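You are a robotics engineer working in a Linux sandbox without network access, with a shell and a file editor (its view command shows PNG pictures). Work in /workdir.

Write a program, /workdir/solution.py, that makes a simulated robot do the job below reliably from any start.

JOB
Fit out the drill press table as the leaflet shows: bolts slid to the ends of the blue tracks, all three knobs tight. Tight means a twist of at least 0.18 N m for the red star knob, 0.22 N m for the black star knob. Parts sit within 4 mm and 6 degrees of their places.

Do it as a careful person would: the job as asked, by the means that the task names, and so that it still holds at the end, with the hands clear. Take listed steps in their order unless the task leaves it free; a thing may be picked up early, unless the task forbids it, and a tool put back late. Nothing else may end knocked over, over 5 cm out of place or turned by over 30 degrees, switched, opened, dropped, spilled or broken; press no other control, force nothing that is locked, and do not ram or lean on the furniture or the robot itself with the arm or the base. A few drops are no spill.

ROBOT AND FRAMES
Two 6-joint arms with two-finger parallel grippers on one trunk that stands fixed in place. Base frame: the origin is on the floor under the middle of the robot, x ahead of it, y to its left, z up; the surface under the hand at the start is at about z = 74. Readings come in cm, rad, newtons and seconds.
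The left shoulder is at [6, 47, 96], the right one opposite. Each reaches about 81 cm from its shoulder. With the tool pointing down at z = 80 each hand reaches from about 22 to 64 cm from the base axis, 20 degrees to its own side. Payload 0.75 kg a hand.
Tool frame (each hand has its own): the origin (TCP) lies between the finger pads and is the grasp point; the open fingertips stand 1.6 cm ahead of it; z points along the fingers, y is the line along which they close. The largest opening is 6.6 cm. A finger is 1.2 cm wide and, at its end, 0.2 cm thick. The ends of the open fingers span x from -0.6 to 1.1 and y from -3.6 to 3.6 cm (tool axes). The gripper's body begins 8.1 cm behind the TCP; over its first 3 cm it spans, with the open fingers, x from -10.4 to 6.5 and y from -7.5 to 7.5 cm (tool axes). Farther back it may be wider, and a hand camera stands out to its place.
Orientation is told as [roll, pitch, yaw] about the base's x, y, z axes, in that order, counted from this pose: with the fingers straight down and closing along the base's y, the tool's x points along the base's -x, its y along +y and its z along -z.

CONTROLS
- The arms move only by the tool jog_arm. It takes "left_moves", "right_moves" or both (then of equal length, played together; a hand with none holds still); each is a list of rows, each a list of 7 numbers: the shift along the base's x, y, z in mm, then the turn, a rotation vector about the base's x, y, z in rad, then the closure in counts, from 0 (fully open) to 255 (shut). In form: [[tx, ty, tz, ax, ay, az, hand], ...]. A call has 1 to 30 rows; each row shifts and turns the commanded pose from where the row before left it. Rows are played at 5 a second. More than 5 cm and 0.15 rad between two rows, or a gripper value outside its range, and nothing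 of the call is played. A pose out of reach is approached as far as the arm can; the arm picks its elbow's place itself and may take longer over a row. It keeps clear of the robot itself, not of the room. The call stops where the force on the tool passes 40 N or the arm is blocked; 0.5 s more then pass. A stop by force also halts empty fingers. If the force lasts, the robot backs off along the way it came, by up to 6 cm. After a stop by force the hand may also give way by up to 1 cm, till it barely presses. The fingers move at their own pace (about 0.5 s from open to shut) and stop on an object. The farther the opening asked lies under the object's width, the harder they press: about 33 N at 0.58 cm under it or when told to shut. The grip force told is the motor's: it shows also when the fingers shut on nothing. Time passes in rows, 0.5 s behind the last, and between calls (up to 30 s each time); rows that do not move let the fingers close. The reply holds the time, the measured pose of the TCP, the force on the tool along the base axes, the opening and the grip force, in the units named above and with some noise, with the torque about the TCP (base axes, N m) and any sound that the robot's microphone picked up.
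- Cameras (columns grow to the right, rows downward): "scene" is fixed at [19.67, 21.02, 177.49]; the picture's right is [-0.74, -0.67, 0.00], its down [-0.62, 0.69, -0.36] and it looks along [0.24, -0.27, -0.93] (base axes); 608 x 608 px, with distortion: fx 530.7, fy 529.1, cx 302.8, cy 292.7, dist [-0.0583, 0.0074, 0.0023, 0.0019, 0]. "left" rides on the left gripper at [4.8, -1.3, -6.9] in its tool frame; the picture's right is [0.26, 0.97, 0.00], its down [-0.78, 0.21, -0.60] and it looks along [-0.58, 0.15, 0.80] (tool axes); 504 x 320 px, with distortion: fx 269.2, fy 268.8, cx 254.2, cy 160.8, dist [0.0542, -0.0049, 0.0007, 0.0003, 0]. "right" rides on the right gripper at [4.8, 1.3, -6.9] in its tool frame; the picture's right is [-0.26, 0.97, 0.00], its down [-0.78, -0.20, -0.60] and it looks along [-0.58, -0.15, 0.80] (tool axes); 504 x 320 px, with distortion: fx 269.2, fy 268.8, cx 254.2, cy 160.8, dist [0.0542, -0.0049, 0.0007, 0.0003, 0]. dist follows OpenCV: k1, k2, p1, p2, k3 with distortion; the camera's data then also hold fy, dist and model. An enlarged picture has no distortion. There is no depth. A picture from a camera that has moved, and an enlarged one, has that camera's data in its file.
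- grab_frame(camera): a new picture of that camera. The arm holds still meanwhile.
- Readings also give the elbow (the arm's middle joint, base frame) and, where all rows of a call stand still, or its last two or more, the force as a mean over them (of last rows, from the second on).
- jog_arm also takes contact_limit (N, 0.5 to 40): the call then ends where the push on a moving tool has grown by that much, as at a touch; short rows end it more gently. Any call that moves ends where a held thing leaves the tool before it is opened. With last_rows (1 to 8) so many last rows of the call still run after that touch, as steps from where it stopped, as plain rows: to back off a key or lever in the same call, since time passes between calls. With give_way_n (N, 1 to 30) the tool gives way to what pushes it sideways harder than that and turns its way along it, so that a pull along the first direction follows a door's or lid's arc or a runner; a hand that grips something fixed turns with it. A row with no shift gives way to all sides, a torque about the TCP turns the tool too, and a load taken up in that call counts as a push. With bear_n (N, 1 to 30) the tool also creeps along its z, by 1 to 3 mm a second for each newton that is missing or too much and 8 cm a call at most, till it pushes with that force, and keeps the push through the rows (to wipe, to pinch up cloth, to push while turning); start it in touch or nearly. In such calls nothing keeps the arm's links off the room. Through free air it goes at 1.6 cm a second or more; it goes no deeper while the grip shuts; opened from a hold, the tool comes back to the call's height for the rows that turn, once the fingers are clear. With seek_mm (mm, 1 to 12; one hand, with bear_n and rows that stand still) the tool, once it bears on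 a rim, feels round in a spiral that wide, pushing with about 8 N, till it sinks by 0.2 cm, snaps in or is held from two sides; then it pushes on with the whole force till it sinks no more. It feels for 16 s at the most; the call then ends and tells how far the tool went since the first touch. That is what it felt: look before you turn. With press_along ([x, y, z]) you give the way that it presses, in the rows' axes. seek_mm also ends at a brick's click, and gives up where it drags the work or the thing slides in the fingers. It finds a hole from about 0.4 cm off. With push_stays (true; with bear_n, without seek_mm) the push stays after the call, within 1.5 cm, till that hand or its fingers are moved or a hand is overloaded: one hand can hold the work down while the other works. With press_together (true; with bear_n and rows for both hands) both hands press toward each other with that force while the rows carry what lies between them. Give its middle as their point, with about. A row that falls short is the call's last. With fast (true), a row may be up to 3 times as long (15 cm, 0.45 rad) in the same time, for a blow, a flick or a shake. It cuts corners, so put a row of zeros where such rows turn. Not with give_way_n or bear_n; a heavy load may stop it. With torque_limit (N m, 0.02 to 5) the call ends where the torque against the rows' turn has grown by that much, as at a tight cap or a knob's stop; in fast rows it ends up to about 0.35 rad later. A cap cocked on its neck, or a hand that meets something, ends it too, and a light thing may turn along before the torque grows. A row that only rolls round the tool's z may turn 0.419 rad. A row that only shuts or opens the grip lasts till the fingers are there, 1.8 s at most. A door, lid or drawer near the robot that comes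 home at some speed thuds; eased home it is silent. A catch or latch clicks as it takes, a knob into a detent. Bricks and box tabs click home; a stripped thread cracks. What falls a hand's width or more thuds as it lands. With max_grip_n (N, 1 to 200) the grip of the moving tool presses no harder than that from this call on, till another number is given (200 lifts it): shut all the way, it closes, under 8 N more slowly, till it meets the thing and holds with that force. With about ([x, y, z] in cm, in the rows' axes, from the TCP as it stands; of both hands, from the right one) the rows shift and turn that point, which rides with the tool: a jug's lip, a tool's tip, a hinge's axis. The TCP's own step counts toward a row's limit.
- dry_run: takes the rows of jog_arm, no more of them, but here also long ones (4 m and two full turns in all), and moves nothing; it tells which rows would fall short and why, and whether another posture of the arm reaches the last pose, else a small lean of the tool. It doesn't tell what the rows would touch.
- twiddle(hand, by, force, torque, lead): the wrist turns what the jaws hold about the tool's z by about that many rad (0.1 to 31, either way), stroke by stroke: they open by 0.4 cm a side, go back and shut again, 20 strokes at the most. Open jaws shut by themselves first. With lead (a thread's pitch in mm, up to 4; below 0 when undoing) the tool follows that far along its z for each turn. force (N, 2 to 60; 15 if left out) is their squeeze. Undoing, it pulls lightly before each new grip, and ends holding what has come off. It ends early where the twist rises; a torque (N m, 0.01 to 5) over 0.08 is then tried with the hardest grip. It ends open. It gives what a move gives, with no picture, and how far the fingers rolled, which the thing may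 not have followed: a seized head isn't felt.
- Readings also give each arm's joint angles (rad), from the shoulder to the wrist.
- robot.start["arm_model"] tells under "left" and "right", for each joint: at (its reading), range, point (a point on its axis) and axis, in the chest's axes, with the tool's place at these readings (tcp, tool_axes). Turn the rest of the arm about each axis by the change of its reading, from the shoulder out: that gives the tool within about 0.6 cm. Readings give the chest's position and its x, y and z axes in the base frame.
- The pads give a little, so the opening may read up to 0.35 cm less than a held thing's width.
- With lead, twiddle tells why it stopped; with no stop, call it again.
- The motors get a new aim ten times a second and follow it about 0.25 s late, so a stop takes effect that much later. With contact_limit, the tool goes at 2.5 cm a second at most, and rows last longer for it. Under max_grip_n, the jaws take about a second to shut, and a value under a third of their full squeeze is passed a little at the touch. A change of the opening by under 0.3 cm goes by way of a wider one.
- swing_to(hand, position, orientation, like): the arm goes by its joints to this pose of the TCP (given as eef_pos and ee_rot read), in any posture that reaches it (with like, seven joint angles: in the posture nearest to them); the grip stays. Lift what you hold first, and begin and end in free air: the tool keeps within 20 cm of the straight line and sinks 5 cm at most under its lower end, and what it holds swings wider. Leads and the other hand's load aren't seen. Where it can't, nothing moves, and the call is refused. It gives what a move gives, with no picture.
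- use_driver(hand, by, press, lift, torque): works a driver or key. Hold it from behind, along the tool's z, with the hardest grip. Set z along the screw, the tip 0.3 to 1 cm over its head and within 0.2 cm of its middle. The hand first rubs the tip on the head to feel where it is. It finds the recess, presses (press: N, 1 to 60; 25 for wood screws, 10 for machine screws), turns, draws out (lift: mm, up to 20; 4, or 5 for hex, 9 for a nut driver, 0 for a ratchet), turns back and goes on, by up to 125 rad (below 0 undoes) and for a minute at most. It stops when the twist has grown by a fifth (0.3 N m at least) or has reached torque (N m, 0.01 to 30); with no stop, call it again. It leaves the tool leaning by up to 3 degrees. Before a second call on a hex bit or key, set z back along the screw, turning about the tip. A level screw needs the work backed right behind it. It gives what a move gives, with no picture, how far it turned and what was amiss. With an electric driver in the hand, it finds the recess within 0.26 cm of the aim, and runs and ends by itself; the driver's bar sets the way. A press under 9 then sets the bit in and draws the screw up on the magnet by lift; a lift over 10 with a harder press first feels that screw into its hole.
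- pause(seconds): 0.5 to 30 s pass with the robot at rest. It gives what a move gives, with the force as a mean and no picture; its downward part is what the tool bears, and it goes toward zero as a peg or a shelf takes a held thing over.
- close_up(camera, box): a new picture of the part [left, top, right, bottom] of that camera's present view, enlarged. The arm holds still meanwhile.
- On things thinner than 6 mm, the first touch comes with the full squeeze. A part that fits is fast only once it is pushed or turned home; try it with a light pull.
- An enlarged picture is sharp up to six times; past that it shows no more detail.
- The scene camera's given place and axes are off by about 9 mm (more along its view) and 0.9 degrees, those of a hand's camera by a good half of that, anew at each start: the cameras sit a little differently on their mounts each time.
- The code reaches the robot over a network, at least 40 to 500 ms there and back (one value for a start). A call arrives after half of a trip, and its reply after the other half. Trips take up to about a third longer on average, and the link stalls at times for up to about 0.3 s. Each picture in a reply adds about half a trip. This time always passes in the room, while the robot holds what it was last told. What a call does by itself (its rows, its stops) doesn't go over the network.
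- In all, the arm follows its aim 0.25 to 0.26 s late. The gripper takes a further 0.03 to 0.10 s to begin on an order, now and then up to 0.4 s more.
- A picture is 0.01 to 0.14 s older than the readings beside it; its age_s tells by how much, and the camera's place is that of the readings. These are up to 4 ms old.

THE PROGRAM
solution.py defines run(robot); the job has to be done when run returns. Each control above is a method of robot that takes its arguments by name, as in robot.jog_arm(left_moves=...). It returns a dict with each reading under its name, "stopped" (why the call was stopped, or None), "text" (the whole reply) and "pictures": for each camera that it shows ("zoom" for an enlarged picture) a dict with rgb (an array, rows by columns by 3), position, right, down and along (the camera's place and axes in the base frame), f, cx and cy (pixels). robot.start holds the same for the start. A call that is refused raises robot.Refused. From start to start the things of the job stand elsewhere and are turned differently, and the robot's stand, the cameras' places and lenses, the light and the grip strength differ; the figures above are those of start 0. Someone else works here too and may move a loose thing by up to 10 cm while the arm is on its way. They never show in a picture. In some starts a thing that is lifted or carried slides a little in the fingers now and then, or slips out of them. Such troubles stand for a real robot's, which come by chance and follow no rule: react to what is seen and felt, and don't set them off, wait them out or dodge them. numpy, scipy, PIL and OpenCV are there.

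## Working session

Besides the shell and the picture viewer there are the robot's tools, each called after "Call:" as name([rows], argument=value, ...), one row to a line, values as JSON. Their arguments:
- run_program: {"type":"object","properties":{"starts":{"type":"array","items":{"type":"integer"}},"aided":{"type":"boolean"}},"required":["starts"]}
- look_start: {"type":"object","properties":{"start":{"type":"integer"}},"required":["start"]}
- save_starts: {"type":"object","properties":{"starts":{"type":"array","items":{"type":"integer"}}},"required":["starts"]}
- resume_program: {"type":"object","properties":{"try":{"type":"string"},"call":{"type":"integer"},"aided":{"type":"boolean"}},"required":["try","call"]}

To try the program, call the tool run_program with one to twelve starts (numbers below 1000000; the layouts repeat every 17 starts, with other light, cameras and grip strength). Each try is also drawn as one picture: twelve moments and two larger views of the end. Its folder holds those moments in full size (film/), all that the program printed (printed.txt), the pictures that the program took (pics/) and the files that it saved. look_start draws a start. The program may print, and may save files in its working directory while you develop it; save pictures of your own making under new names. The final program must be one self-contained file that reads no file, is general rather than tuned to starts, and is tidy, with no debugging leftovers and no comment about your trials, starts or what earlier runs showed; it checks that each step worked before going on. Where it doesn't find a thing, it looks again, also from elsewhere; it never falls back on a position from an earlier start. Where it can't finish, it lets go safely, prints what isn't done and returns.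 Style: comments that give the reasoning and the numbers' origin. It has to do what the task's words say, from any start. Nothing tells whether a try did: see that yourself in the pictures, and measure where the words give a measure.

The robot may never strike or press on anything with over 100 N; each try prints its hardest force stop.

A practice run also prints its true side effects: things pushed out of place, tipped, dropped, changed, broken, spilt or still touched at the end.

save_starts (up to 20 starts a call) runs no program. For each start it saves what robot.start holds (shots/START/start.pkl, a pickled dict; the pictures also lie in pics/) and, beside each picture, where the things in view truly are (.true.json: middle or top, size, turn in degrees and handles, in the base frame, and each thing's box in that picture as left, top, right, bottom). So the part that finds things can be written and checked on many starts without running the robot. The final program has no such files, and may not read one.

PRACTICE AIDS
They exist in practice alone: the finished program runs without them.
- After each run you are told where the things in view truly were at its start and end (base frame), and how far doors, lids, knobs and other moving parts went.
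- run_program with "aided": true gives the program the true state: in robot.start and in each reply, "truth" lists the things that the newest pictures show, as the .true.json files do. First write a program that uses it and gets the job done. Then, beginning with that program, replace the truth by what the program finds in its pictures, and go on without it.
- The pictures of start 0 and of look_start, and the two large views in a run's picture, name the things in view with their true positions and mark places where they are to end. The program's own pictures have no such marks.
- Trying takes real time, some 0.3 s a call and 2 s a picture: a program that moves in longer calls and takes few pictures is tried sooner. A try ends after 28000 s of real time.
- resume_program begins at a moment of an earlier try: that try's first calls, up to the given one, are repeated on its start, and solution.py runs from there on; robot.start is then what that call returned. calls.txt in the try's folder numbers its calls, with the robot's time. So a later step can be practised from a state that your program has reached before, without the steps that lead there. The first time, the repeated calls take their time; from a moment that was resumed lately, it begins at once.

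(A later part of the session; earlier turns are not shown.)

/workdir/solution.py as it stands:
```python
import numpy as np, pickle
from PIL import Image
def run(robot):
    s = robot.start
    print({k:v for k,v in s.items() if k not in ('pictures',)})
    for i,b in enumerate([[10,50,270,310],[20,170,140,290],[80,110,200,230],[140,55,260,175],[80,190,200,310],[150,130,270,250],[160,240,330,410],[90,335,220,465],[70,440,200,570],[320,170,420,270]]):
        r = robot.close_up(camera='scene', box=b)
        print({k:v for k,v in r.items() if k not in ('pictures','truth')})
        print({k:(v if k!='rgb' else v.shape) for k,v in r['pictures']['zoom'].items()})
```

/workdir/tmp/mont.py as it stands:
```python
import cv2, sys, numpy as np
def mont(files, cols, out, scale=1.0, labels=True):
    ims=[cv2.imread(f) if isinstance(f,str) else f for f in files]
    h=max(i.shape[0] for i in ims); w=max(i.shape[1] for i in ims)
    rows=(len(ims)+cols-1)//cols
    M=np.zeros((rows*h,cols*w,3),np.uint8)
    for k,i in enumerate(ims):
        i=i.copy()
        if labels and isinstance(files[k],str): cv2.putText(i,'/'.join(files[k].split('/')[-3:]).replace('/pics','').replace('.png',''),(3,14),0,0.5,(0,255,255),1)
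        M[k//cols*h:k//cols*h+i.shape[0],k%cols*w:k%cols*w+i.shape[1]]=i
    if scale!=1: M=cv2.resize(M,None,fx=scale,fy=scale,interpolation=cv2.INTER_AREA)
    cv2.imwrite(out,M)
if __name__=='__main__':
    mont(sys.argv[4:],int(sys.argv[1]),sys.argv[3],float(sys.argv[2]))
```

View /workdir/tmp/a.png

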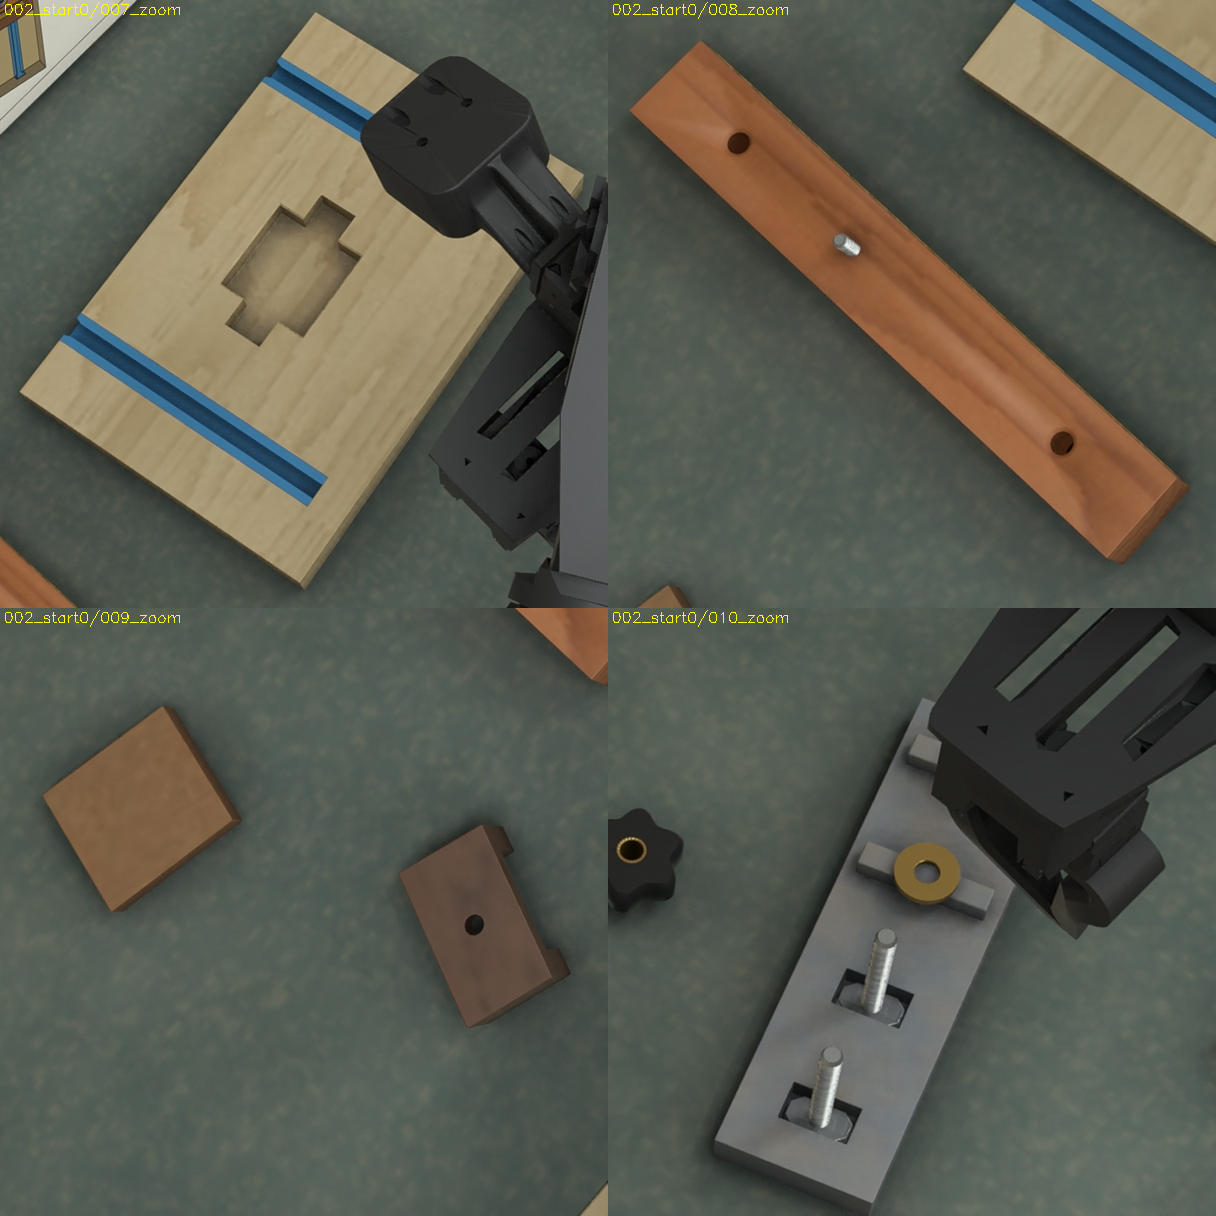

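View /workdir/tmp/b.png

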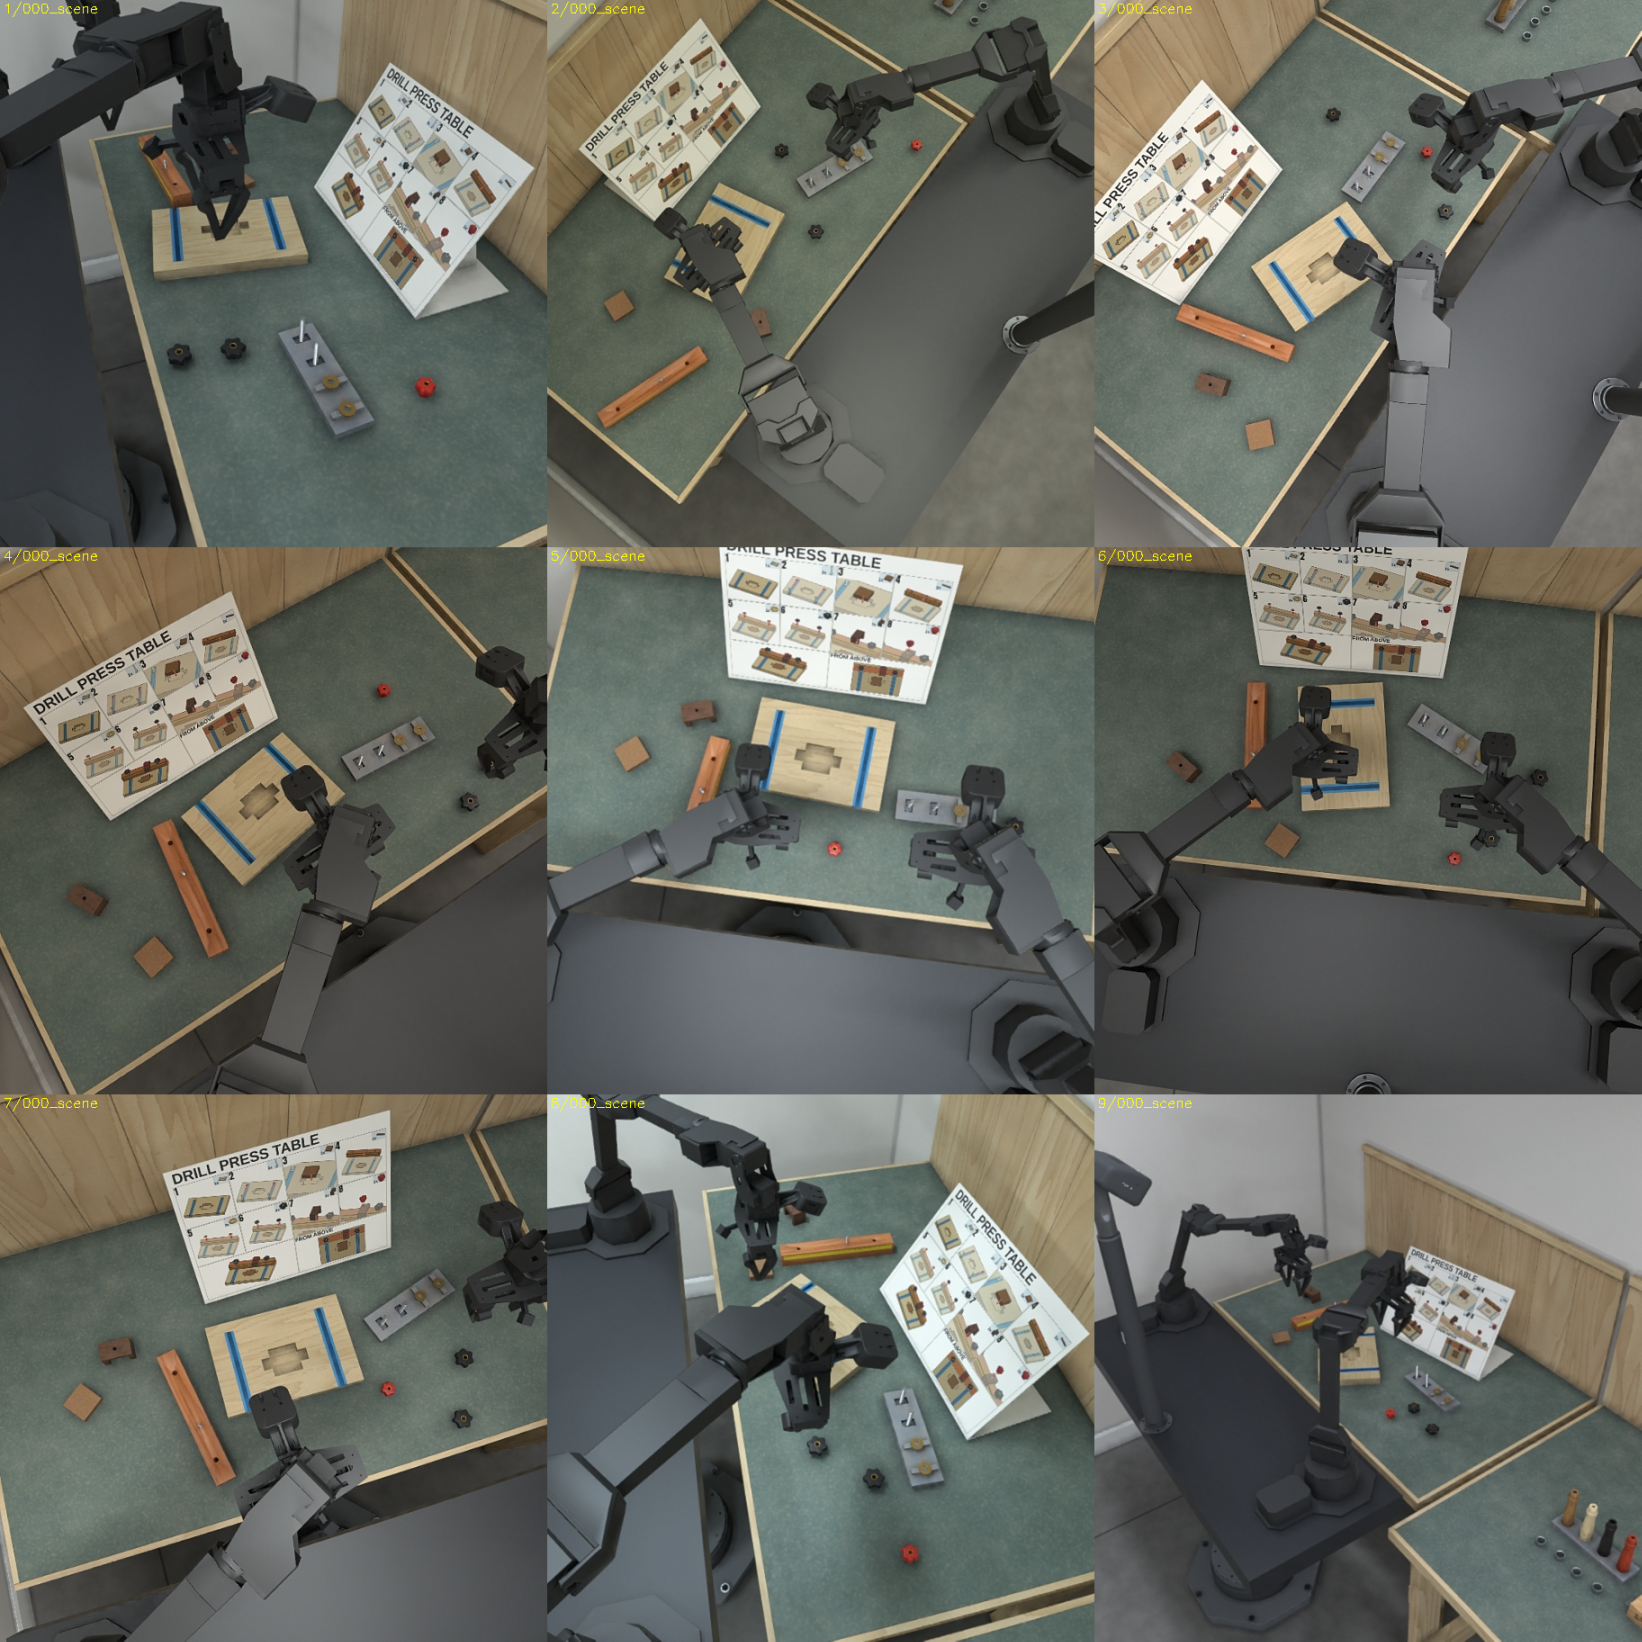

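```bash
cd /workdir; python3 tmp/mont.py 3 0.8 tmp/b.png shots/{10,11,12,13,14,15,16}/pics/000_scene.png; python3 tmp/mont.py 3 1 tmp/a.png shots/{1,5,6}/pics/000_left.png shots/{1,5,6}/pics/000_right.png; cat runs/002_start0/calls.txt; grep -h -o '"name": "[^"]*"' shots/*/pics/*.true.json | sort | uniq -c; grep -h -o '{"name": "fence leaf[^}]*}' shots/*/pics/*.true.json
```

```text
1 0.1 s close_up
2 0.4 s close_up
3 0.8 s close_up
4 1.1 s close_up
5 1.4 s close_up
6 1.7 s close_up
7 2.0 s close_up
8 2.3 s close_up
9 2.6 s close_up
10 2.9 s close_up
    102 "name": "black star knob"
     51 "name": "cherry fence"
     51 "name": "drill press table"
      6 "name": "fence leaflet"
     51 "name": "hardware board"
     51 "name": "red star knob"
     51 "name": "square insert"
     51 "name": "stop block"
    102 "name": "track bolt"
    102 "name": "wide washer"
{"name": "fence leaflet", "centre": [76.1, 14.0, 87.3], "size": [42.0, 19.3, 26.5], "yaw": -88.0, "tilt": 0, "foot_top_z": [74.0, 100.5], "box": [11, 200, 317, 327]}
{"name": "fence leaflet", "centre": [76.1, 14.0, 87.3], "size": [42.0, 19.3, 26.5], "yaw": -88.0, "tilt": 0, "foot_top_z": [74.0, 100.5], "box": [327, 224, 519, 328]}
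{"name": "fence leaflet", "centre": [76.1, 14.0, 87.3], "size": [42.0, 19.3, 26.5], "yaw": -88.0, "tilt": 0, "foot_top_z": [74.0, 100.5], "box": [158, -19, 417, 146]}
{"name": "fence leaflet", "centre": [74.3, 2.6, 87.3], "size": [42.0, 19.3, 26.5], "yaw": -84.0, "tilt": 0, "foot_top_z": [74.0, 100.5], "box": [25, 201, 286, 327]}
{"name": "fence leaflet", "centre": [74.3, 2.6, 87.3], "size": [42.0, 19.3, 26.5], "yaw": -84.0, "tilt": 0, "foot_top_z": [74.0, 100.5], "box": [307, 151, 519, 328]}
{"name": "fence leaflet", "centre": [74.3, 2.6, 87.3], "size": [42.0, 19.3, 26.5], "yaw": -84.0, "tilt": 0, "foot_top_z": [74.0, 100.5], "box": [369, 97, 603, 384]}
```

View /workdir/tmp/b.png

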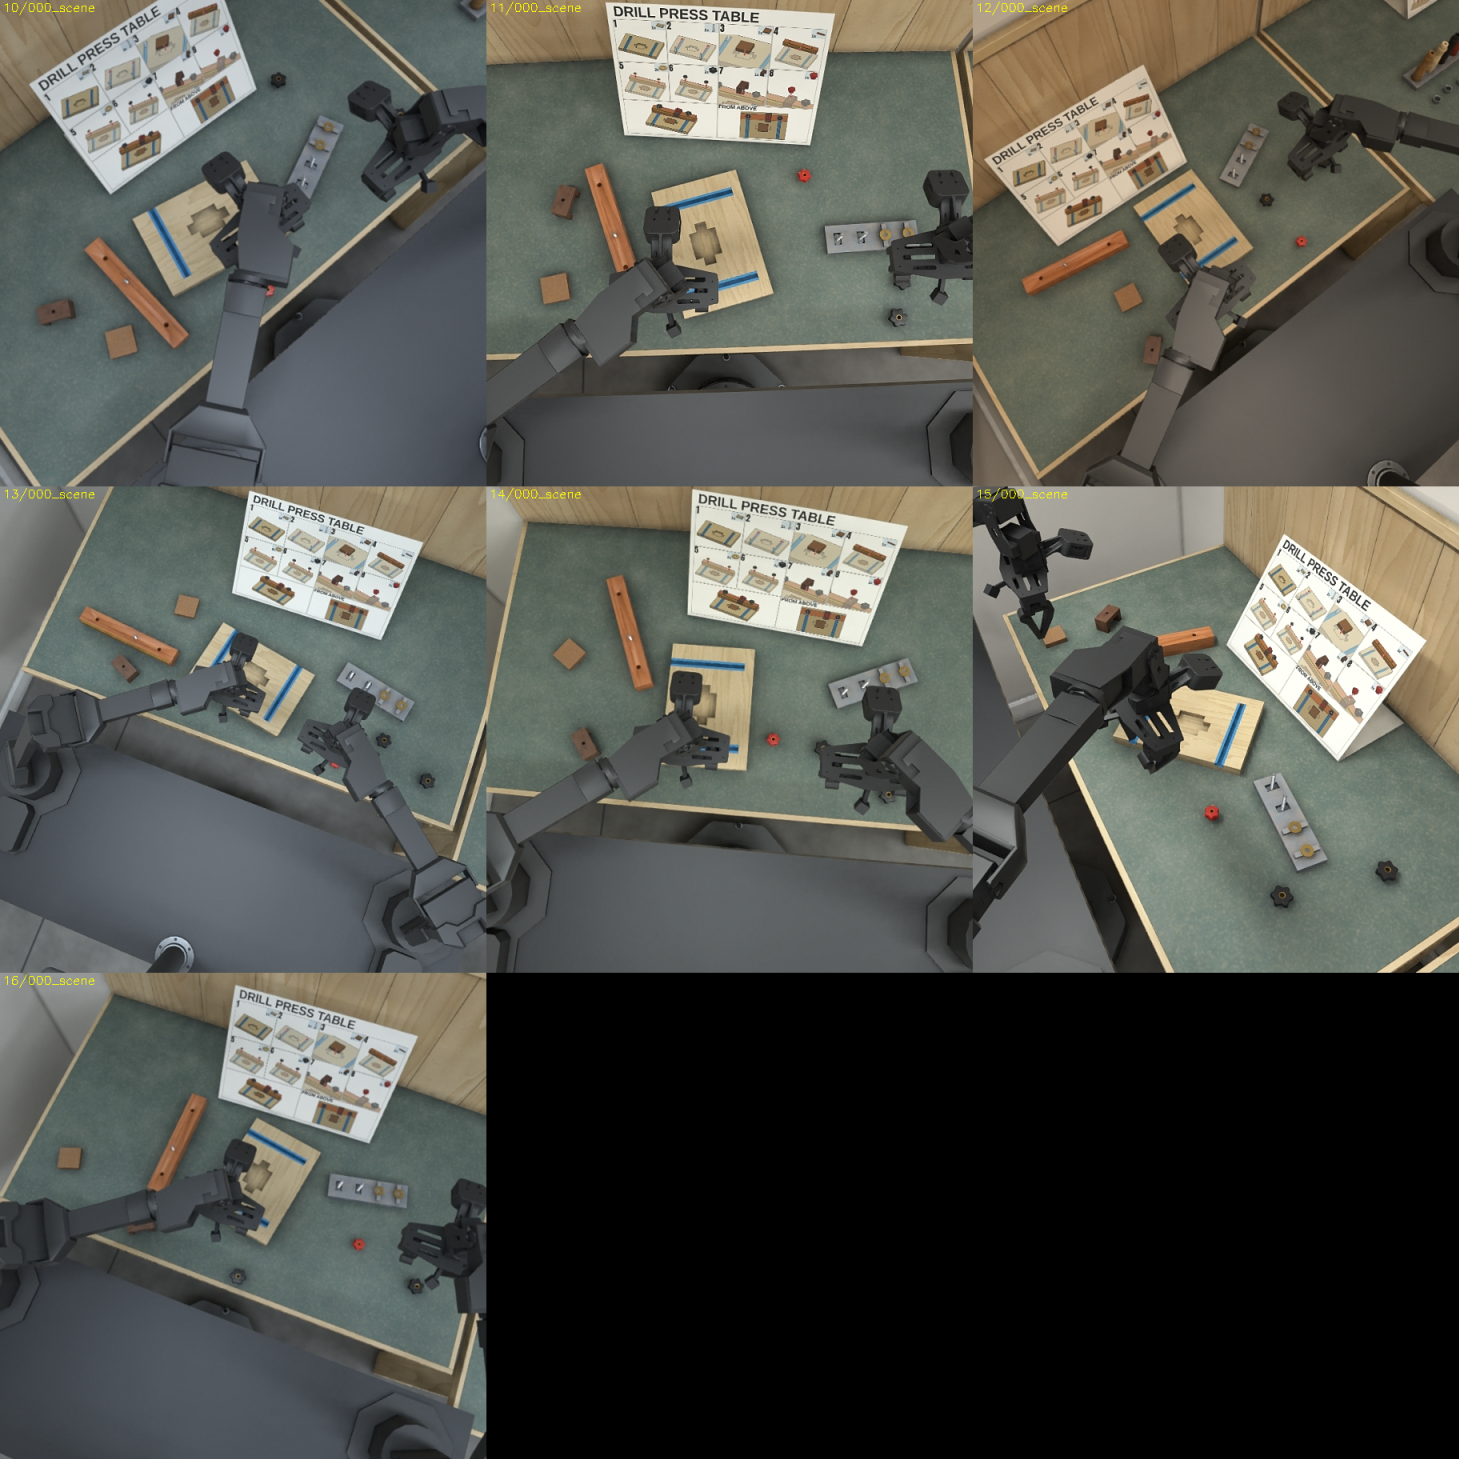

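View /workdir/tmp/a.png

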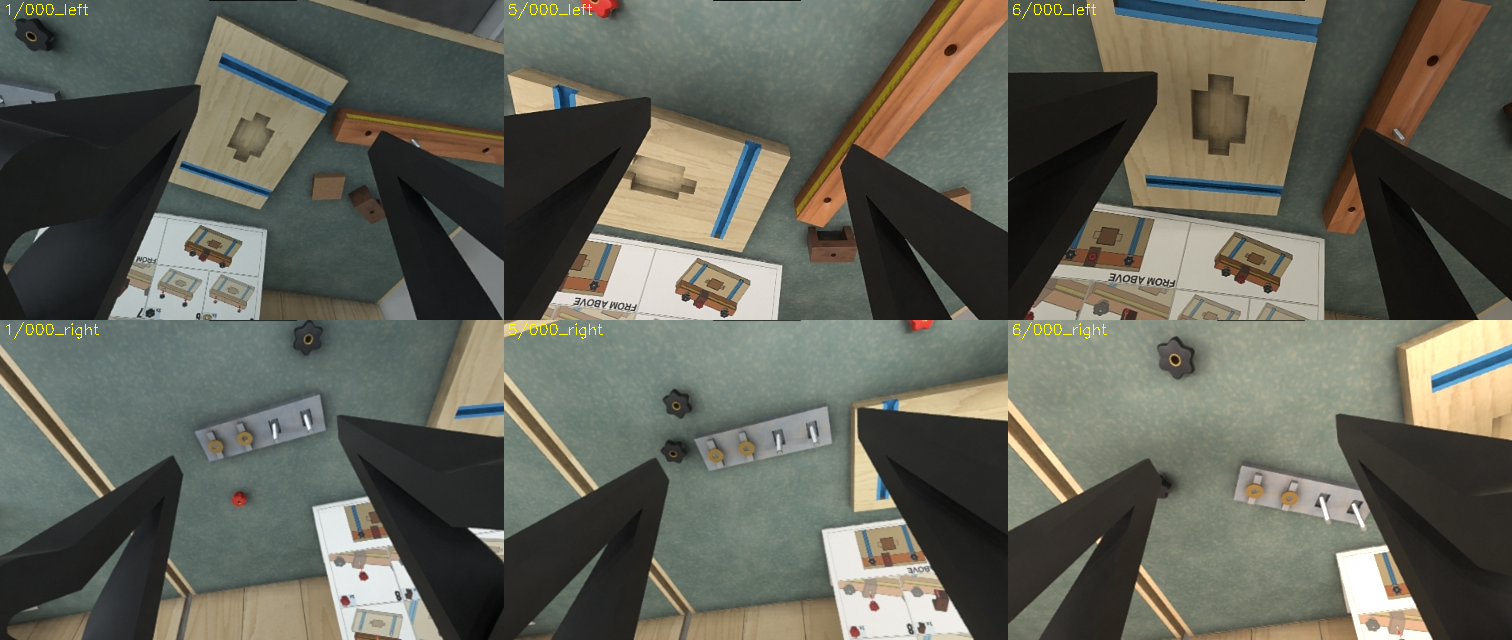

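```bash
cd /workdir; mkdir -p src; cat > src/exp_base.py <<'EOF'
import numpy as np, pickle
from scipy.spatial.transform import Rotation as Rot
R0 = np.diag([-1., 1., -1.])
def rv(v): return Rot.from_rotvec(v).as_matrix()
def logm(R): return Rot.from_matrix(R).as_rotvec()
def rpy(a): return Rot.from_euler('xyz', a).as_matrix() @ R0
LOG = []
class Rec:
    def __init__(s, robot):
        s.r = robot; s.last = robot.start; s.n = 0
        LOG.append(('start', {}, s.strip(robot.start)))
    def strip(s, d):
        d = dict(d)
        if 'pictures' in d: d['pictures'] = {k: {a: b for a, b in v.items() if a != 'rgb'} for k, v in d['pictures'].items()}
        return d
    def call(s, name, **kw):
        s.n += 1
        r = getattr(s.r, name)(**kw)
        LOG.append((name, kw, s.strip(r)))
        if 'left_eef_pos' in r: s.last = r
        return r
    def save(s): pickle.dump(LOG, open('log.pkl', 'wb'))
class Arm:
    def __init__(s, rec, side):
        s.rec = rec; s.side = side; s.p, s.R = s.pose(); s.g = 0
    def pose(s):
        l = s.rec.last
        return np.array(l[s.side + '_eef_pos']), rpy(l[s.side + '_ee_rot'])
    def rows(s, rows, **kw):
        for r in rows:
            s.p = s.p + np.array(r[:3]) / 10; s.R = rv(r[3:6]) @ s.R
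        r = s.rec.call('jog_arm', **{s.side + '_moves': [[float(x) for x in r] for r in rows]}, **kw)
        return r
    def go(s, p, R=None, g=None, step=2.0, hold=0, tag='', **kw):
        if g is not None: s.g = g
        R = s.R if R is None else R
        d = np.array(p) - s.p; w = logm(R @ s.R.T)
        n = int(max(1, np.ceil(np.linalg.norm(d) / step), np.ceil(np.linalg.norm(w) / 0.14)))
        rows = [[*(d * 10 / n), *(w / n), s.g]] * n + [[0] * 6 + [s.g]] * hold
        for i in range(0, len(rows), 30): r = s.rows(rows[i:i + 30], **kw)
        s.show(tag, r)
        return r
    def show(s, tag, r):
        q, Q = s.pose()
        np.set_printoptions(precision=2, suppress=True, linewidth=200)
        print(s.rec.n, tag, 't', r['t'], 'cmd', s.p, 'err mm', (q - s.p) * 10, 'deg', np.degrees(logm(Q @ s.R.T)), 'F', r[s.side + '_force'], 'gap', r[s.side + '_finger_gap'], r['stopped'] or '')
EOF
cat src/exp_base.py > solution.py; cat >> solution.py <<'EOF'
def run(robot):
    rec = Rec(robot); L = Arm(rec, 'left'); Rr = Arm(rec, 'right')
    try:
        r = L.go([42, 10, 92], rpy([0, 0, 0])); print(r['text']); print(r.keys(), r.get('pictures', {}).keys())
        r = rec.call('pause', seconds=1); L.show('pause', r)
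        r = rec.call('pause', seconds=3); L.show('pause', r)
        r = rec.call('grab_frame', camera='left'); print(r['text'], r.keys())
        for ax in range(3):
            for sg in (1, -1):
                for k in range(8):
                    d = np.zeros(3); d[ax] = sg * 0.2
                    L.go(L.p + d, tag='step%d' % ax)
        r = rec.call('dry_run', left_moves=[[200, 0, 0, 0, 0, 0, 0]]); print(r['text'])
        for p, a in [([42, 10, 86], [0, 0, 0]), ([42, 10, 86], [0, 0, -0.7]), ([44, 12, 86], [0, 0, -1.5]), ([44, 8, 86], [0, 0, 0.8]), ([48, 8, 86], [0, -0.3, -0.7]), ([52, 4, 86], [0, -0.5, -0.7]),([40, 4, 86], [0, -0.2, -0.3])]:
            L.go(p, rpy(a)); rec.call('grab_frame', camera='left')
        L.go(L.p, g=128); rec.call('grab_frame', camera='left')
        L.go(L.p, g=255); rec.call('grab_frame', camera='left')
        r = rec.call('close_up', camera='left', box=[170, 70, 338, 177])
    finally:
        rec.save()
EOF
```

```text
(no output)
```

Call:
run_program(starts=[0], aided=true)

```text
start 0: the program ran to its end; ended at 72 s after 72 calls; force stops 0; side effects: none; picture: runs/003_start0/film.png
truly, at the start (base frame, cm): drill press table middle [50.6, 2.0, 75.2], turned 98.0 degrees; square insert middle [49.4, 42.8, 74.7], turned -101.0 degrees; cherry fence middle [52.8, 25.4, 76.8], turned 1.0 degrees; stop block middle [35.6, 36.5, 75.9], turned -108.0 degrees; track bolt middle [43.7, -24.2, 77.2], turned -73.0 degrees; wide washer middle [46.7, -33.7, 76.3], turned -73.0 degrees; track bolt middle [45.2, -28.9, 77.2], turned -73.0 degrees; wide washer middle [48.1, -38.5, 76.3], turned -73.0 degrees; red star knob middle [71.1, -31.0, 75.1], turned 85.0 degrees; black star knob middle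 [55.3, -27.5, 75.1], turned 0.0 degrees; black star knob middle [33.1, -37.7, 75.1], turned -88.0 degrees; hardware board middle [45.9, -31.3, 75.1], turned -73.0 degrees
truly, at the end (base frame, cm): drill press table middle [50.6, 2.0, 75.2], turned 98.0 degrees; square insert middle [49.4, 42.8, 74.7], turned -101.0 degrees; cherry fence middle [52.8, 25.4, 76.8], turned 1.0 degrees; stop block middle [35.6, 36.5, 75.9], turned -108.0 degrees; track bolt middle [43.7, -24.2, 77.2], turned -73.0 degrees; wide washer middle [46.7, -33.7, 76.3], turned -73.0 degrees; track bolt middle [45.2, -28.9, 77.2], turned -73.0 degrees; wide washer middle [48.1, -38.5, 76.3], turned -73.0 degrees; red star knob middle [71.1, -31.0, 75.1], turned 85.0 degrees; black star knob middle [55.3, -27.5, 75.1], turned 0.0 degrees; black star knob middle [33.1, -37.7, 75.1], turned -88.0 degrees; hardware board middle [45.9, -31.3, 75.1], turned -73.0 degrees; fence leaflet middle [81.0, -3.9, 87.3], turned -88.0 degrees
 step2 t 41.8 cmd [42. 10. 93.] err mm [-2.9  3.8 -0.7] deg [-0.23  0.17 -0.23] F [-14.1, 15.0, -5.7] gap 6.59 
42 step2 t 42.7 cmd [42.  10.  93.2] err mm [-2.7  3.6 -0.6] deg [-0.23  0.17 -0.23] F [-13.6, 14.8, -4.2] gap 6.59 
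43 step2 t 43.6 cmd [42.  10.  93.4] err mm [-3.1  4.1 -2.4] deg [-0.11  0.29 -0.17] F [-12.3, 12.9, -6.5] gap 6.59 
44 step2 t 44.5 cmd [42.  10.  93.6] err mm [-2.8  3.6 -2.5] deg [-0.11  0.29 -0.17] F [-12.5, 13.3, -6.4] gap 6.59 
45 step2 t 45.4 cmd [42.  10.  93.4] err mm [-2.7  3.5 -0.2] deg [-0.11  0.29 -0.17] F [-9.3, 9.5, -3.4] gap 6.59 
46 step2 t 46.3 cmd [42.  10.  93.2] err mm [-2.3  2.9  1.7] deg [-0.23  0.23 -0.17] F [-6.4, 6.2, 0.2] gap 6.59 
47 step2 t 47.2 cmd [42. 10. 93.] err mm [-1.1  2.1  3.6] deg [-0.52 -0.11 -0.17] F [3.4, -3.5, 4.2] gap 6.59 
48 step2 t 48.1 cmd [42.  10.  92.8] err mm [-0.6  1.5  5.5] deg [-0.69 -0.34 -0.23] F [3.8, -2.4, 4.6] gap 6.59 
49 step2 t 49.0 cmd [42.  10.  92.6] err mm [-0.5  1.2  6.4] deg [-0.8  -0.29 -0.17] F [5.3, -5.6, 6.9] gap 6.59 
50 step2 t 49.9 cmd [42.  10.  92.4] err mm [-0.2  0.8  7.3] deg [-0.8  -0.4  -0.23] F [5.0, -3.9, 6.1] gap 6.59 
51 step2 t 50.8 cmd [42.  10.  92.2] err mm [-0.7  1.5  7.3] deg [-0.8  -0.28 -0.23] F [2.1, -1.7, 5.0] gap 6.59 
52 step2 t 51.7 cmd [42. 10. 92.] err mm [-0.4  1.   7.8] deg [-0.92 -0.51 -0.18] F [4.2, -3.6, 7.1] gap 6.59 
left hand would fall short: row 1 (row 1: the arm is stretched; short by 10.5 cm and 0.0 rad; no clear posture reaches the last pose from here)
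54  t 53.2 cmd [42. 10. 86.] err mm [-1.5  2.   8.6] deg [-0.92 -0.51 -0.12] F [4.2, -3.7, 5.8] gap 6.59 
56  t 55.3 cmd [42. 10. 86.] err mm [-4.   3.2  3.1] deg [-0.68  0.79  0.23] F [-12.0, 12.4, -0.5] gap 6.59 
58  t 57.5 cmd [44. 12. 86.] err mm [-5.3  2.   2.3] deg [-0.03  2.01  0.17] F [-17.2, 15.2, -1.1] gap 6.59 
60  t 61.9 cmd [44.  8. 86.] err mm [-2.6  3.5  2. ] deg [ 0.57 -0.56 -0.11] F [-17.7, 18.5, -1.9] gap 6.59 
62  t 65.1 cmd [48.  8. 86.] err mm [ -6.    2.9 -17. ] deg [ 0.81  2.16 -0.11] F [18.5, -17.4, -3.9] gap 6.59 
64  t 66.7 cmd [52.  4. 86.] err mm [-5.4  6.5 -1.4] deg [-0.14  1.24 -0.54] F [-17.3, 15.9, 0.9] gap 6.59 
66  t 68.9 cmd [40.  4. 86.] err mm [ -3.6   4.3 -15.8] deg [ 0.86  1.05 -0.42] F [11.0, -15.5, -4.4] gap 6.59 
68  t 70.3 cmd [40.  4. 86.] err mm [ -5.    5.3 -15.6] deg [ 1.03  1.42 -0.18] F [4.9, -5.8, -6.7] gap 3.28 
70  t 71.7 cmd [40.  4. 86.] err mm [ -5.2   5.  -15.2] deg [ 1.09  1.22 -0.04] F [15.3, -20.2, -3.7] gap 0.0
```

```bash
cd /workdir; d=$(ls -d runs/* | tail -1); ls $d $d/pics | head -60; cat $d/printed.txt
```

```text
runs/003_start0:
calls.txt
film
film.png
log.pkl
pics
printed.txt
solution.py

runs/003_start0/pics:
000_left.json
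000_left.png
000_right.json
000_right.png
000_scene.json
000_scene.png
005_left.json
005_left.png
064_left.json
064_left.png
066_left.json
066_left.png
069_left.json
069_left.png
071_left.json
071_left.png
074_left.json
074_left.png
076_left.json
076_left.png
078_left.json
078_left.png
081_left.json
081_left.png
083_left.json
083_left.png
084_zoom.json
084_zoom.png
1  t 2.9 cmd [42. 10. 92.] err mm [-1.3 -0.4  8.9] deg [-0.57 -0.4  -0.23] F [3.5, -3.3, 7.0] gap 6.59 
t: 2.9
left_eef_pos: [41.87, 9.96, 92.89]
left_ee_rot: [-0.01, -0.007, -0.004]
left_force: [3.5, -3.3, 7.0]
left_torque: [0.25, 0.24, 0.04]
left_finger_gap: 6.59
left_gripper_force: 0.0
left_joint angles: [0.799, 0.592, 0.0, 1.136, 0.003, 1.401, 0.794]
left_elbow: [21.26, 31.65, 117.6]
right_eef_pos: [35.34, -22.43, 106.82]
right_ee_rot: [-0.007, 0.007, 0.002]
right_force: [-3.2, -2.4, -2.9]
right_torque: [0.15, -0.24, -0.02]
right_finger_gap: 6.62
right_gripper_force: 0.1
right_joint angles: [0.698, 0.086, 0.0, 1.436, 0.0, 1.628, 0.695]
right_elbow: [12.63, -41.49, 125.47]
left joints allow a turn about the tool's z of: [3.84, -2.269]
chest position: [-0.01, 0.01, 96.02]
chest axes: [[1.0, 0.0, 0.0], [0.0, 1.0, 0.0], [0.0, 0.0, 1.0]]
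dict_keys(['stopped', 'text', 't', 'left_eef_pos', 'left_ee_rot', 'left_force', 'left_torque', 'left_finger_gap', 'left_gripper_force', 'left_joint angles', 'left_elbow', 'right_eef_pos', 'right_ee_rot', 'right_force', 'right_torque', 'right_finger_gap', 'right_gripper_force', 'right_joint angles', 'right_elbow', "left joints allow a turn about the tool's z of", 'chest position', 'chest axes', 'truth', 'pictures']) dict_keys([])
2 pause t 4.5 cmd [42. 10. 92.] err mm [-1.3  0.1  7.9] deg [-0.63 -0.29 -0.23] F [0.3, -2.3, 5.0] gap 6.59 
3 pause t 8.2 cmd [42. 10. 92.] err mm [-1.2  0.8  6.8] deg [-0.52 -0.23 -0.23] F [-0.7, 0.0, 3.3] gap 6.59 
taken dict_keys(['stopped', 'text', 'taken', 'truth', 'pictures'])
5 step0 t 9.4 cmd [42.2 10.  92. ] err mm [-3.1  1.1  6.3] deg [-0.4  -0.11 -0.17] F [-6.4, 6.6, 1.3] gap 6.59 
6 step0 t 10.3 cmd [42.4 10.  92. ] err mm [-3.9  2.1  2.6] deg [-0.06  0.11 -0.23] F [-16.7, 16.2, -4.0] gap 6.59 
7 step0 t 11.2 cmd [42.6 10.  92. ] err mm [-3.3  2.7  3. ] deg [-0.17  0.11 -0.23] F [-17.8, 16.9, -3.7] gap 6.59 
8 step0 t 12.1 cmd [42.8 10.  92. ] err mm [-4.5  2.6  3.5] deg [-0.17  0.   -0.23] F [-18.2, 16.3, -3.8] gap 6.59 
9 step0 t 13.0 cmd [43. 10. 92.] err mm [-3.7  2.2  2.5] deg [-0.17  0.   -0.23] F [-18.4, 17.3, -4.6] gap 6.59 
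10 step0 t 13.9 cmd [43.2 10.  92. ] err mm [-3.5  2.1  2.1] deg [-0.17  0.   -0.23] F [-18.1, 16.7, -4.7] gap 6.59 
11 step0 t 14.8 cmd [43.4 10.  92. ] err mm [-3.9  2.4  2.5] deg [-0.29  0.   -0.23] F [-18.3, 17.1, -4.3] gap 6.59 
12 step0 t 15.7 cmd [43.6 10.  92. ] err mm [-3.9  2.3  2.8] deg [-0.17  0.11 -0.23] F [-17.6, 17.4, -3.7] gap 6.59 
13 step0 t 16.6 cmd [43.4 10.  92. ] err mm [-1.8  2.3  2.6] deg [-0.17  0.11 -0.23] F [8.4, -7.2, 5.3] gap 6.59 
14 step0 t 17.5 cmd [43.2 10.  92. ] err mm [-0.5  2.2  1.5] deg [-0.17  0.11 -0.23] F [9.3, -8.4, 5.4] gap 6.59 
15 step0 t 18.4 cmd [43. 10. 92.] err mm [-1.1  3.  -3. ] deg [ 0.17  0.52 -0.23] F [12.5, -11.1, 3.9] gap 6.59 
16 step0 t 19.3 cmd [42.8 10.  92. ] err mm [-0.8  2.8 -5. ] deg [ 0.29  0.57 -0.23] F [15.4, -13.9, 2.0] gap 6.59 
17 step0 t 20.2 cmd [42.6 10.  92. ] err mm [ -1.3   3.5 -10.1] deg [ 0.63  0.86 -0.12] F [17.8, -17.6, 1.6] gap 6.59 
18 step0 t 21.1 cmd [42.4 10.  92. ] err mm [ -1.2   3.1 -11.1] deg [ 0.69  0.97 -0.12] F [17.6, -17.8, 1.7] gap 6.59 
19 step0 t 22.0 cmd [42.2 10.  92. ] err mm [ -0.4   3.7 -12.6] deg [ 0.8   1.15 -0.12] F [20.0, -18.7, 1.2] gap 6.59 
20 step0 t 22.9 cmd [42. 10. 92.] err mm [ -0.9   3.3 -13. ] deg [ 0.8   1.2  -0.12] F [19.6, -18.4, 0.1] gap 6.59 
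21 step1 t 23.8 cmd [42.  10.2 92. ] err mm [ -1.4   2.2 -13. ] deg [ 0.8   1.15 -0.12] F [18.3, -19.2, 0.2] gap 6.59 
22 step1 t 24.7 cmd [42.  10.4 92. ] err mm [ -2.6   1.5 -13. ] deg [ 0.8   1.15 -0.12] F [18.0, -19.8, 0.7] gap 6.59 
23 step1 t 25.6 cmd [42.  10.6 92. ] err mm [ -2.4   1.1 -12.7] deg [ 0.8   1.15 -0.12] F [17.6, -18.8, 1.0] gap 6.59 
24 step1 t 26.5 cmd [42.  10.8 92. ] err mm [ -2.7   1.5 -12.9] deg [ 0.8   1.15 -0.12] F [18.6, -19.2, 0.8] gap 6.59 
25 step1 t 27.4 cmd [42. 11. 92.] err mm [ -3.1   1.3 -11.9] deg [ 0.8   1.15 -0.12] F [17.2, -19.1, 0.9] gap 6.59 
26 step1 t 28.3 cmd [42.  11.2 92. ] err mm [ -2.5   1.3 -12.9] deg [ 0.8   1.2  -0.12] F [17.5, -19.0, -0.1] gap 6.59 
27 step1 t 29.2 cmd [42.  11.4 92. ] err mm [ -2.7   1.  -12.3] deg [ 0.8   1.15 -0.12] F [18.3, -19.2, 1.0] gap 6.59 
28 step1 t 30.1 cmd [42.  11.6 92. ] err mm [ -3.    1.1 -11.7] deg [ 0.69  1.09 -0.12] F [18.7, -19.7, 1.5] gap 6.59 
29 step1 t 31.0 cmd [42.  11.4 92. ] err mm [ -3.    3.2 -11.6] deg [ 0.69  1.09 -0.12] F [7.8, -6.2, -2.4] gap 6.59 
30 step1 t 31.9 cmd [42.  11.2 92. ] err mm [ -3.    5.1 -11.3] deg [ 0.69  1.09 -0.12] F [-2.3, 1.8, -6.2] gap 6.59 
31 step1 t 32.8 cmd [42. 11. 92.] err mm [-3.2  4.8 -7.9] deg [ 0.52  0.92 -0.12] F [-8.0, 8.9, -6.6] gap 6.59 
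32 step1 t 33.7 cmd [42.  10.8 92. ] err mm [-2.1  4.9 -4.9] deg [ 0.17  0.57 -0.12] F [-11.5, 12.0, -5.6] gap 6.59 
33 step1 t 34.6 cmd [42.  10.6 92. ] err mm [-1.9  4.8 -2.4] deg [ 0.    0.4  -0.11] F [-11.9, 12.5, -6.2] gap 6.59 
34 step1 t 35.5 cmd [42.  10.4 92. ] err mm [-2.   4.7 -0.3] deg [-0.17  0.23 -0.11] F [-13.4, 15.4, -4.2] gap 6.59 
35 step1 t 36.4 cmd [42.  10.2 92. ] err mm [-2.4  4.2  3. ] deg [-0.4   0.   -0.11] F [-14.7, 16.4, -3.7] gap 6.59 
36 step1 t 37.3 cmd [42. 10. 92.] err mm [-2.1  4.6  3.9] deg [-0.52 -0.11 -0.12] F [-16.3, 18.5, -4.4] gap 6.59 
37 step2 t 38.2 cmd [42.  10.  92.2] err mm [-2.3  3.6  3.8] deg [-0.52 -0.11 -0.12] F [-16.8, 17.5, -5.1] gap 6.59 
38 step2 t 39.1 cmd [42.  10.  92.4] err mm [-2.1  3.4  3.5] deg [-0.52 -0.11 -0.17] F [-16.3, 17.5, -4.1] gap 6.59 
39 step2 t 40.0 cmd [42.  10.  92.6] err mm [-2.5  3.8  1.7] deg [-0.29  0.12 -0.23] F [-15.0, 15.4, -4.6] gap 6.59 
40 step2 t 40.9 cmd [42.  10.  92.8] err mm [-3.2  4.  -0.3] deg [-0.23  0.17 -0.23] F [-13.6, 14.5, -5.2] gap 6.59 
41 step2 t 41.8 cmd [42. 10. 93.] err mm [-2.9  3.8 -0.7] deg [-0.23  0.17 -0.23] F [-14.1, 15.0, -5.7] gap 6.59 
42 step2 t 42.7 cmd [42.  10.  93.2] err mm [-2.7  3.6 -0.6] deg [-0.23  0.17 -0.23] F [-13.6, 14.8, -4.2] gap 6.59 
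43 step2 t 43.6 cmd [42.  10.  93.4] err mm [-3.1  4.1 -2.4] deg [-0.11  0.29 -0.17] F [-12.3, 12.9, -6.5] gap 6.59 
44 step2 t 44.5 cmd [42.  10.  93.6] err mm [-2.8  3.6 -2.5] deg [-0.11  0.29 -0.17] F [-12.5, 13.3, -6.4] gap 6.59 
45 step2 t 45.4 cmd [42.  10.  93.4] err mm [-2.7  3.5 -0.2] deg [-0.11  0.29 -0.17] F [-9.3, 9.5, -3.4] gap 6.59 
46 step2 t 46.3 cmd [42.  10.  93.2] err mm [-2.3  2.9  1.7] deg [-0.23  0.23 -0.17] F [-6.4, 6.2, 0.2] gap 6.59 
47 step2 t 47.2 cmd [42. 10. 93.] err mm [-1.1  2.1  3.6] deg [-0.52 -0.11 -0.17] F [3.4, -3.5, 4.2] gap 6.59 
48 step2 t 48.1 cmd [42.  10.  92.8] err mm [-0.6  1.5  5.5] deg [-0.69 -0.34 -0.23] F [3.8, -2.4, 4.6] gap 6.59 
49 step2 t 49.0 cmd [42.  10.  92.6] err mm [-0.5  1.2  6.4] deg [-0.8  -0.29 -0.17] F [5.3, -5.6, 6.9] gap 6.59 
50 step2 t 49.9 cmd [42.  10.  92.4] err mm [-0.2  0.8  7.3] deg [-0.8  -0.4  -0.23] F [5.0, -3.9, 6.1] gap 6.59 
51 step2 t 50.8 cmd [42.  10.  92.2] err mm [-0.7  1.5  7.3] deg [-0.8  -0.28 -0.23] F [2.1, -1.7, 5.0] gap 6.59 
52 step2 t 51.7 cmd [42. 10. 92.] err mm [-0.4  1.   7.8] deg [-0.92 -0.51 -0.18] F [4.2, -3.6, 7.1] gap 6.59 
left hand would fall short: row 1 (row 1: the arm is stretched; short by 10.5 cm and 0.0 rad; no clear posture reaches the last pose from here)
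54  t 53.2 cmd [42. 10. 86.] err mm [-1.5  2.   8.6] deg [-0.92 -0.51 -0.12] F [4.2, -3.7, 5.8] gap 6.59 
56  t 55.3 cmd [42. 10. 86.] err mm [-4.   3.2  3.1] deg [-0.68  0.79  0.23] F [-12.0, 12.4, -0.5] gap 6.59 
58  t 57.5 cmd [44. 12. 86.] err mm [-5.3  2.   2.3] deg [-0.03  2.01  0.17] F [-17.2, 15.2, -1.1] gap 6.59 
60  t 61.9 cmd [44.  8. 86.] err mm [-2.6  3.5  2. ] deg [ 0.57 -0.56 -0.11] F [-17.7, 18.5, -1.9] gap 6.59 
62  t 65.1 cmd [48.  8. 86.] err mm [ -6.    2.9 -17. ] deg [ 0.81  2.16 -0.11] F [18.5, -17.4, -3.9] gap 6.59 
64  t 66.7 cmd [52.  4. 86.] err mm [-5.4  6.5 -1.4] deg [-0.14  1.24 -0.54] F [-17.3, 15.9, 0.9] gap 6.59 
66  t 68.9 cmd [40.  4. 86.] err mm [ -3.6   4.3 -15.8] deg [ 0.86  1.05 -0.42] F [11.0, -15.5, -4.4] gap 6.59 
68  t 70.3 cmd [40.  4. 86.] err mm [ -5.    5.3 -15.6] deg [ 1.03  1.42 -0.18] F [4.9, -5.8, -6.7] gap 3.28 
70  t 71.7 cmd [40.  4. 86.] err mm [ -5.2   5.  -15.2] deg [ 1.09  1.22 -0.04] F [15.3, -20.2, -3.7] gap 0.0 
```

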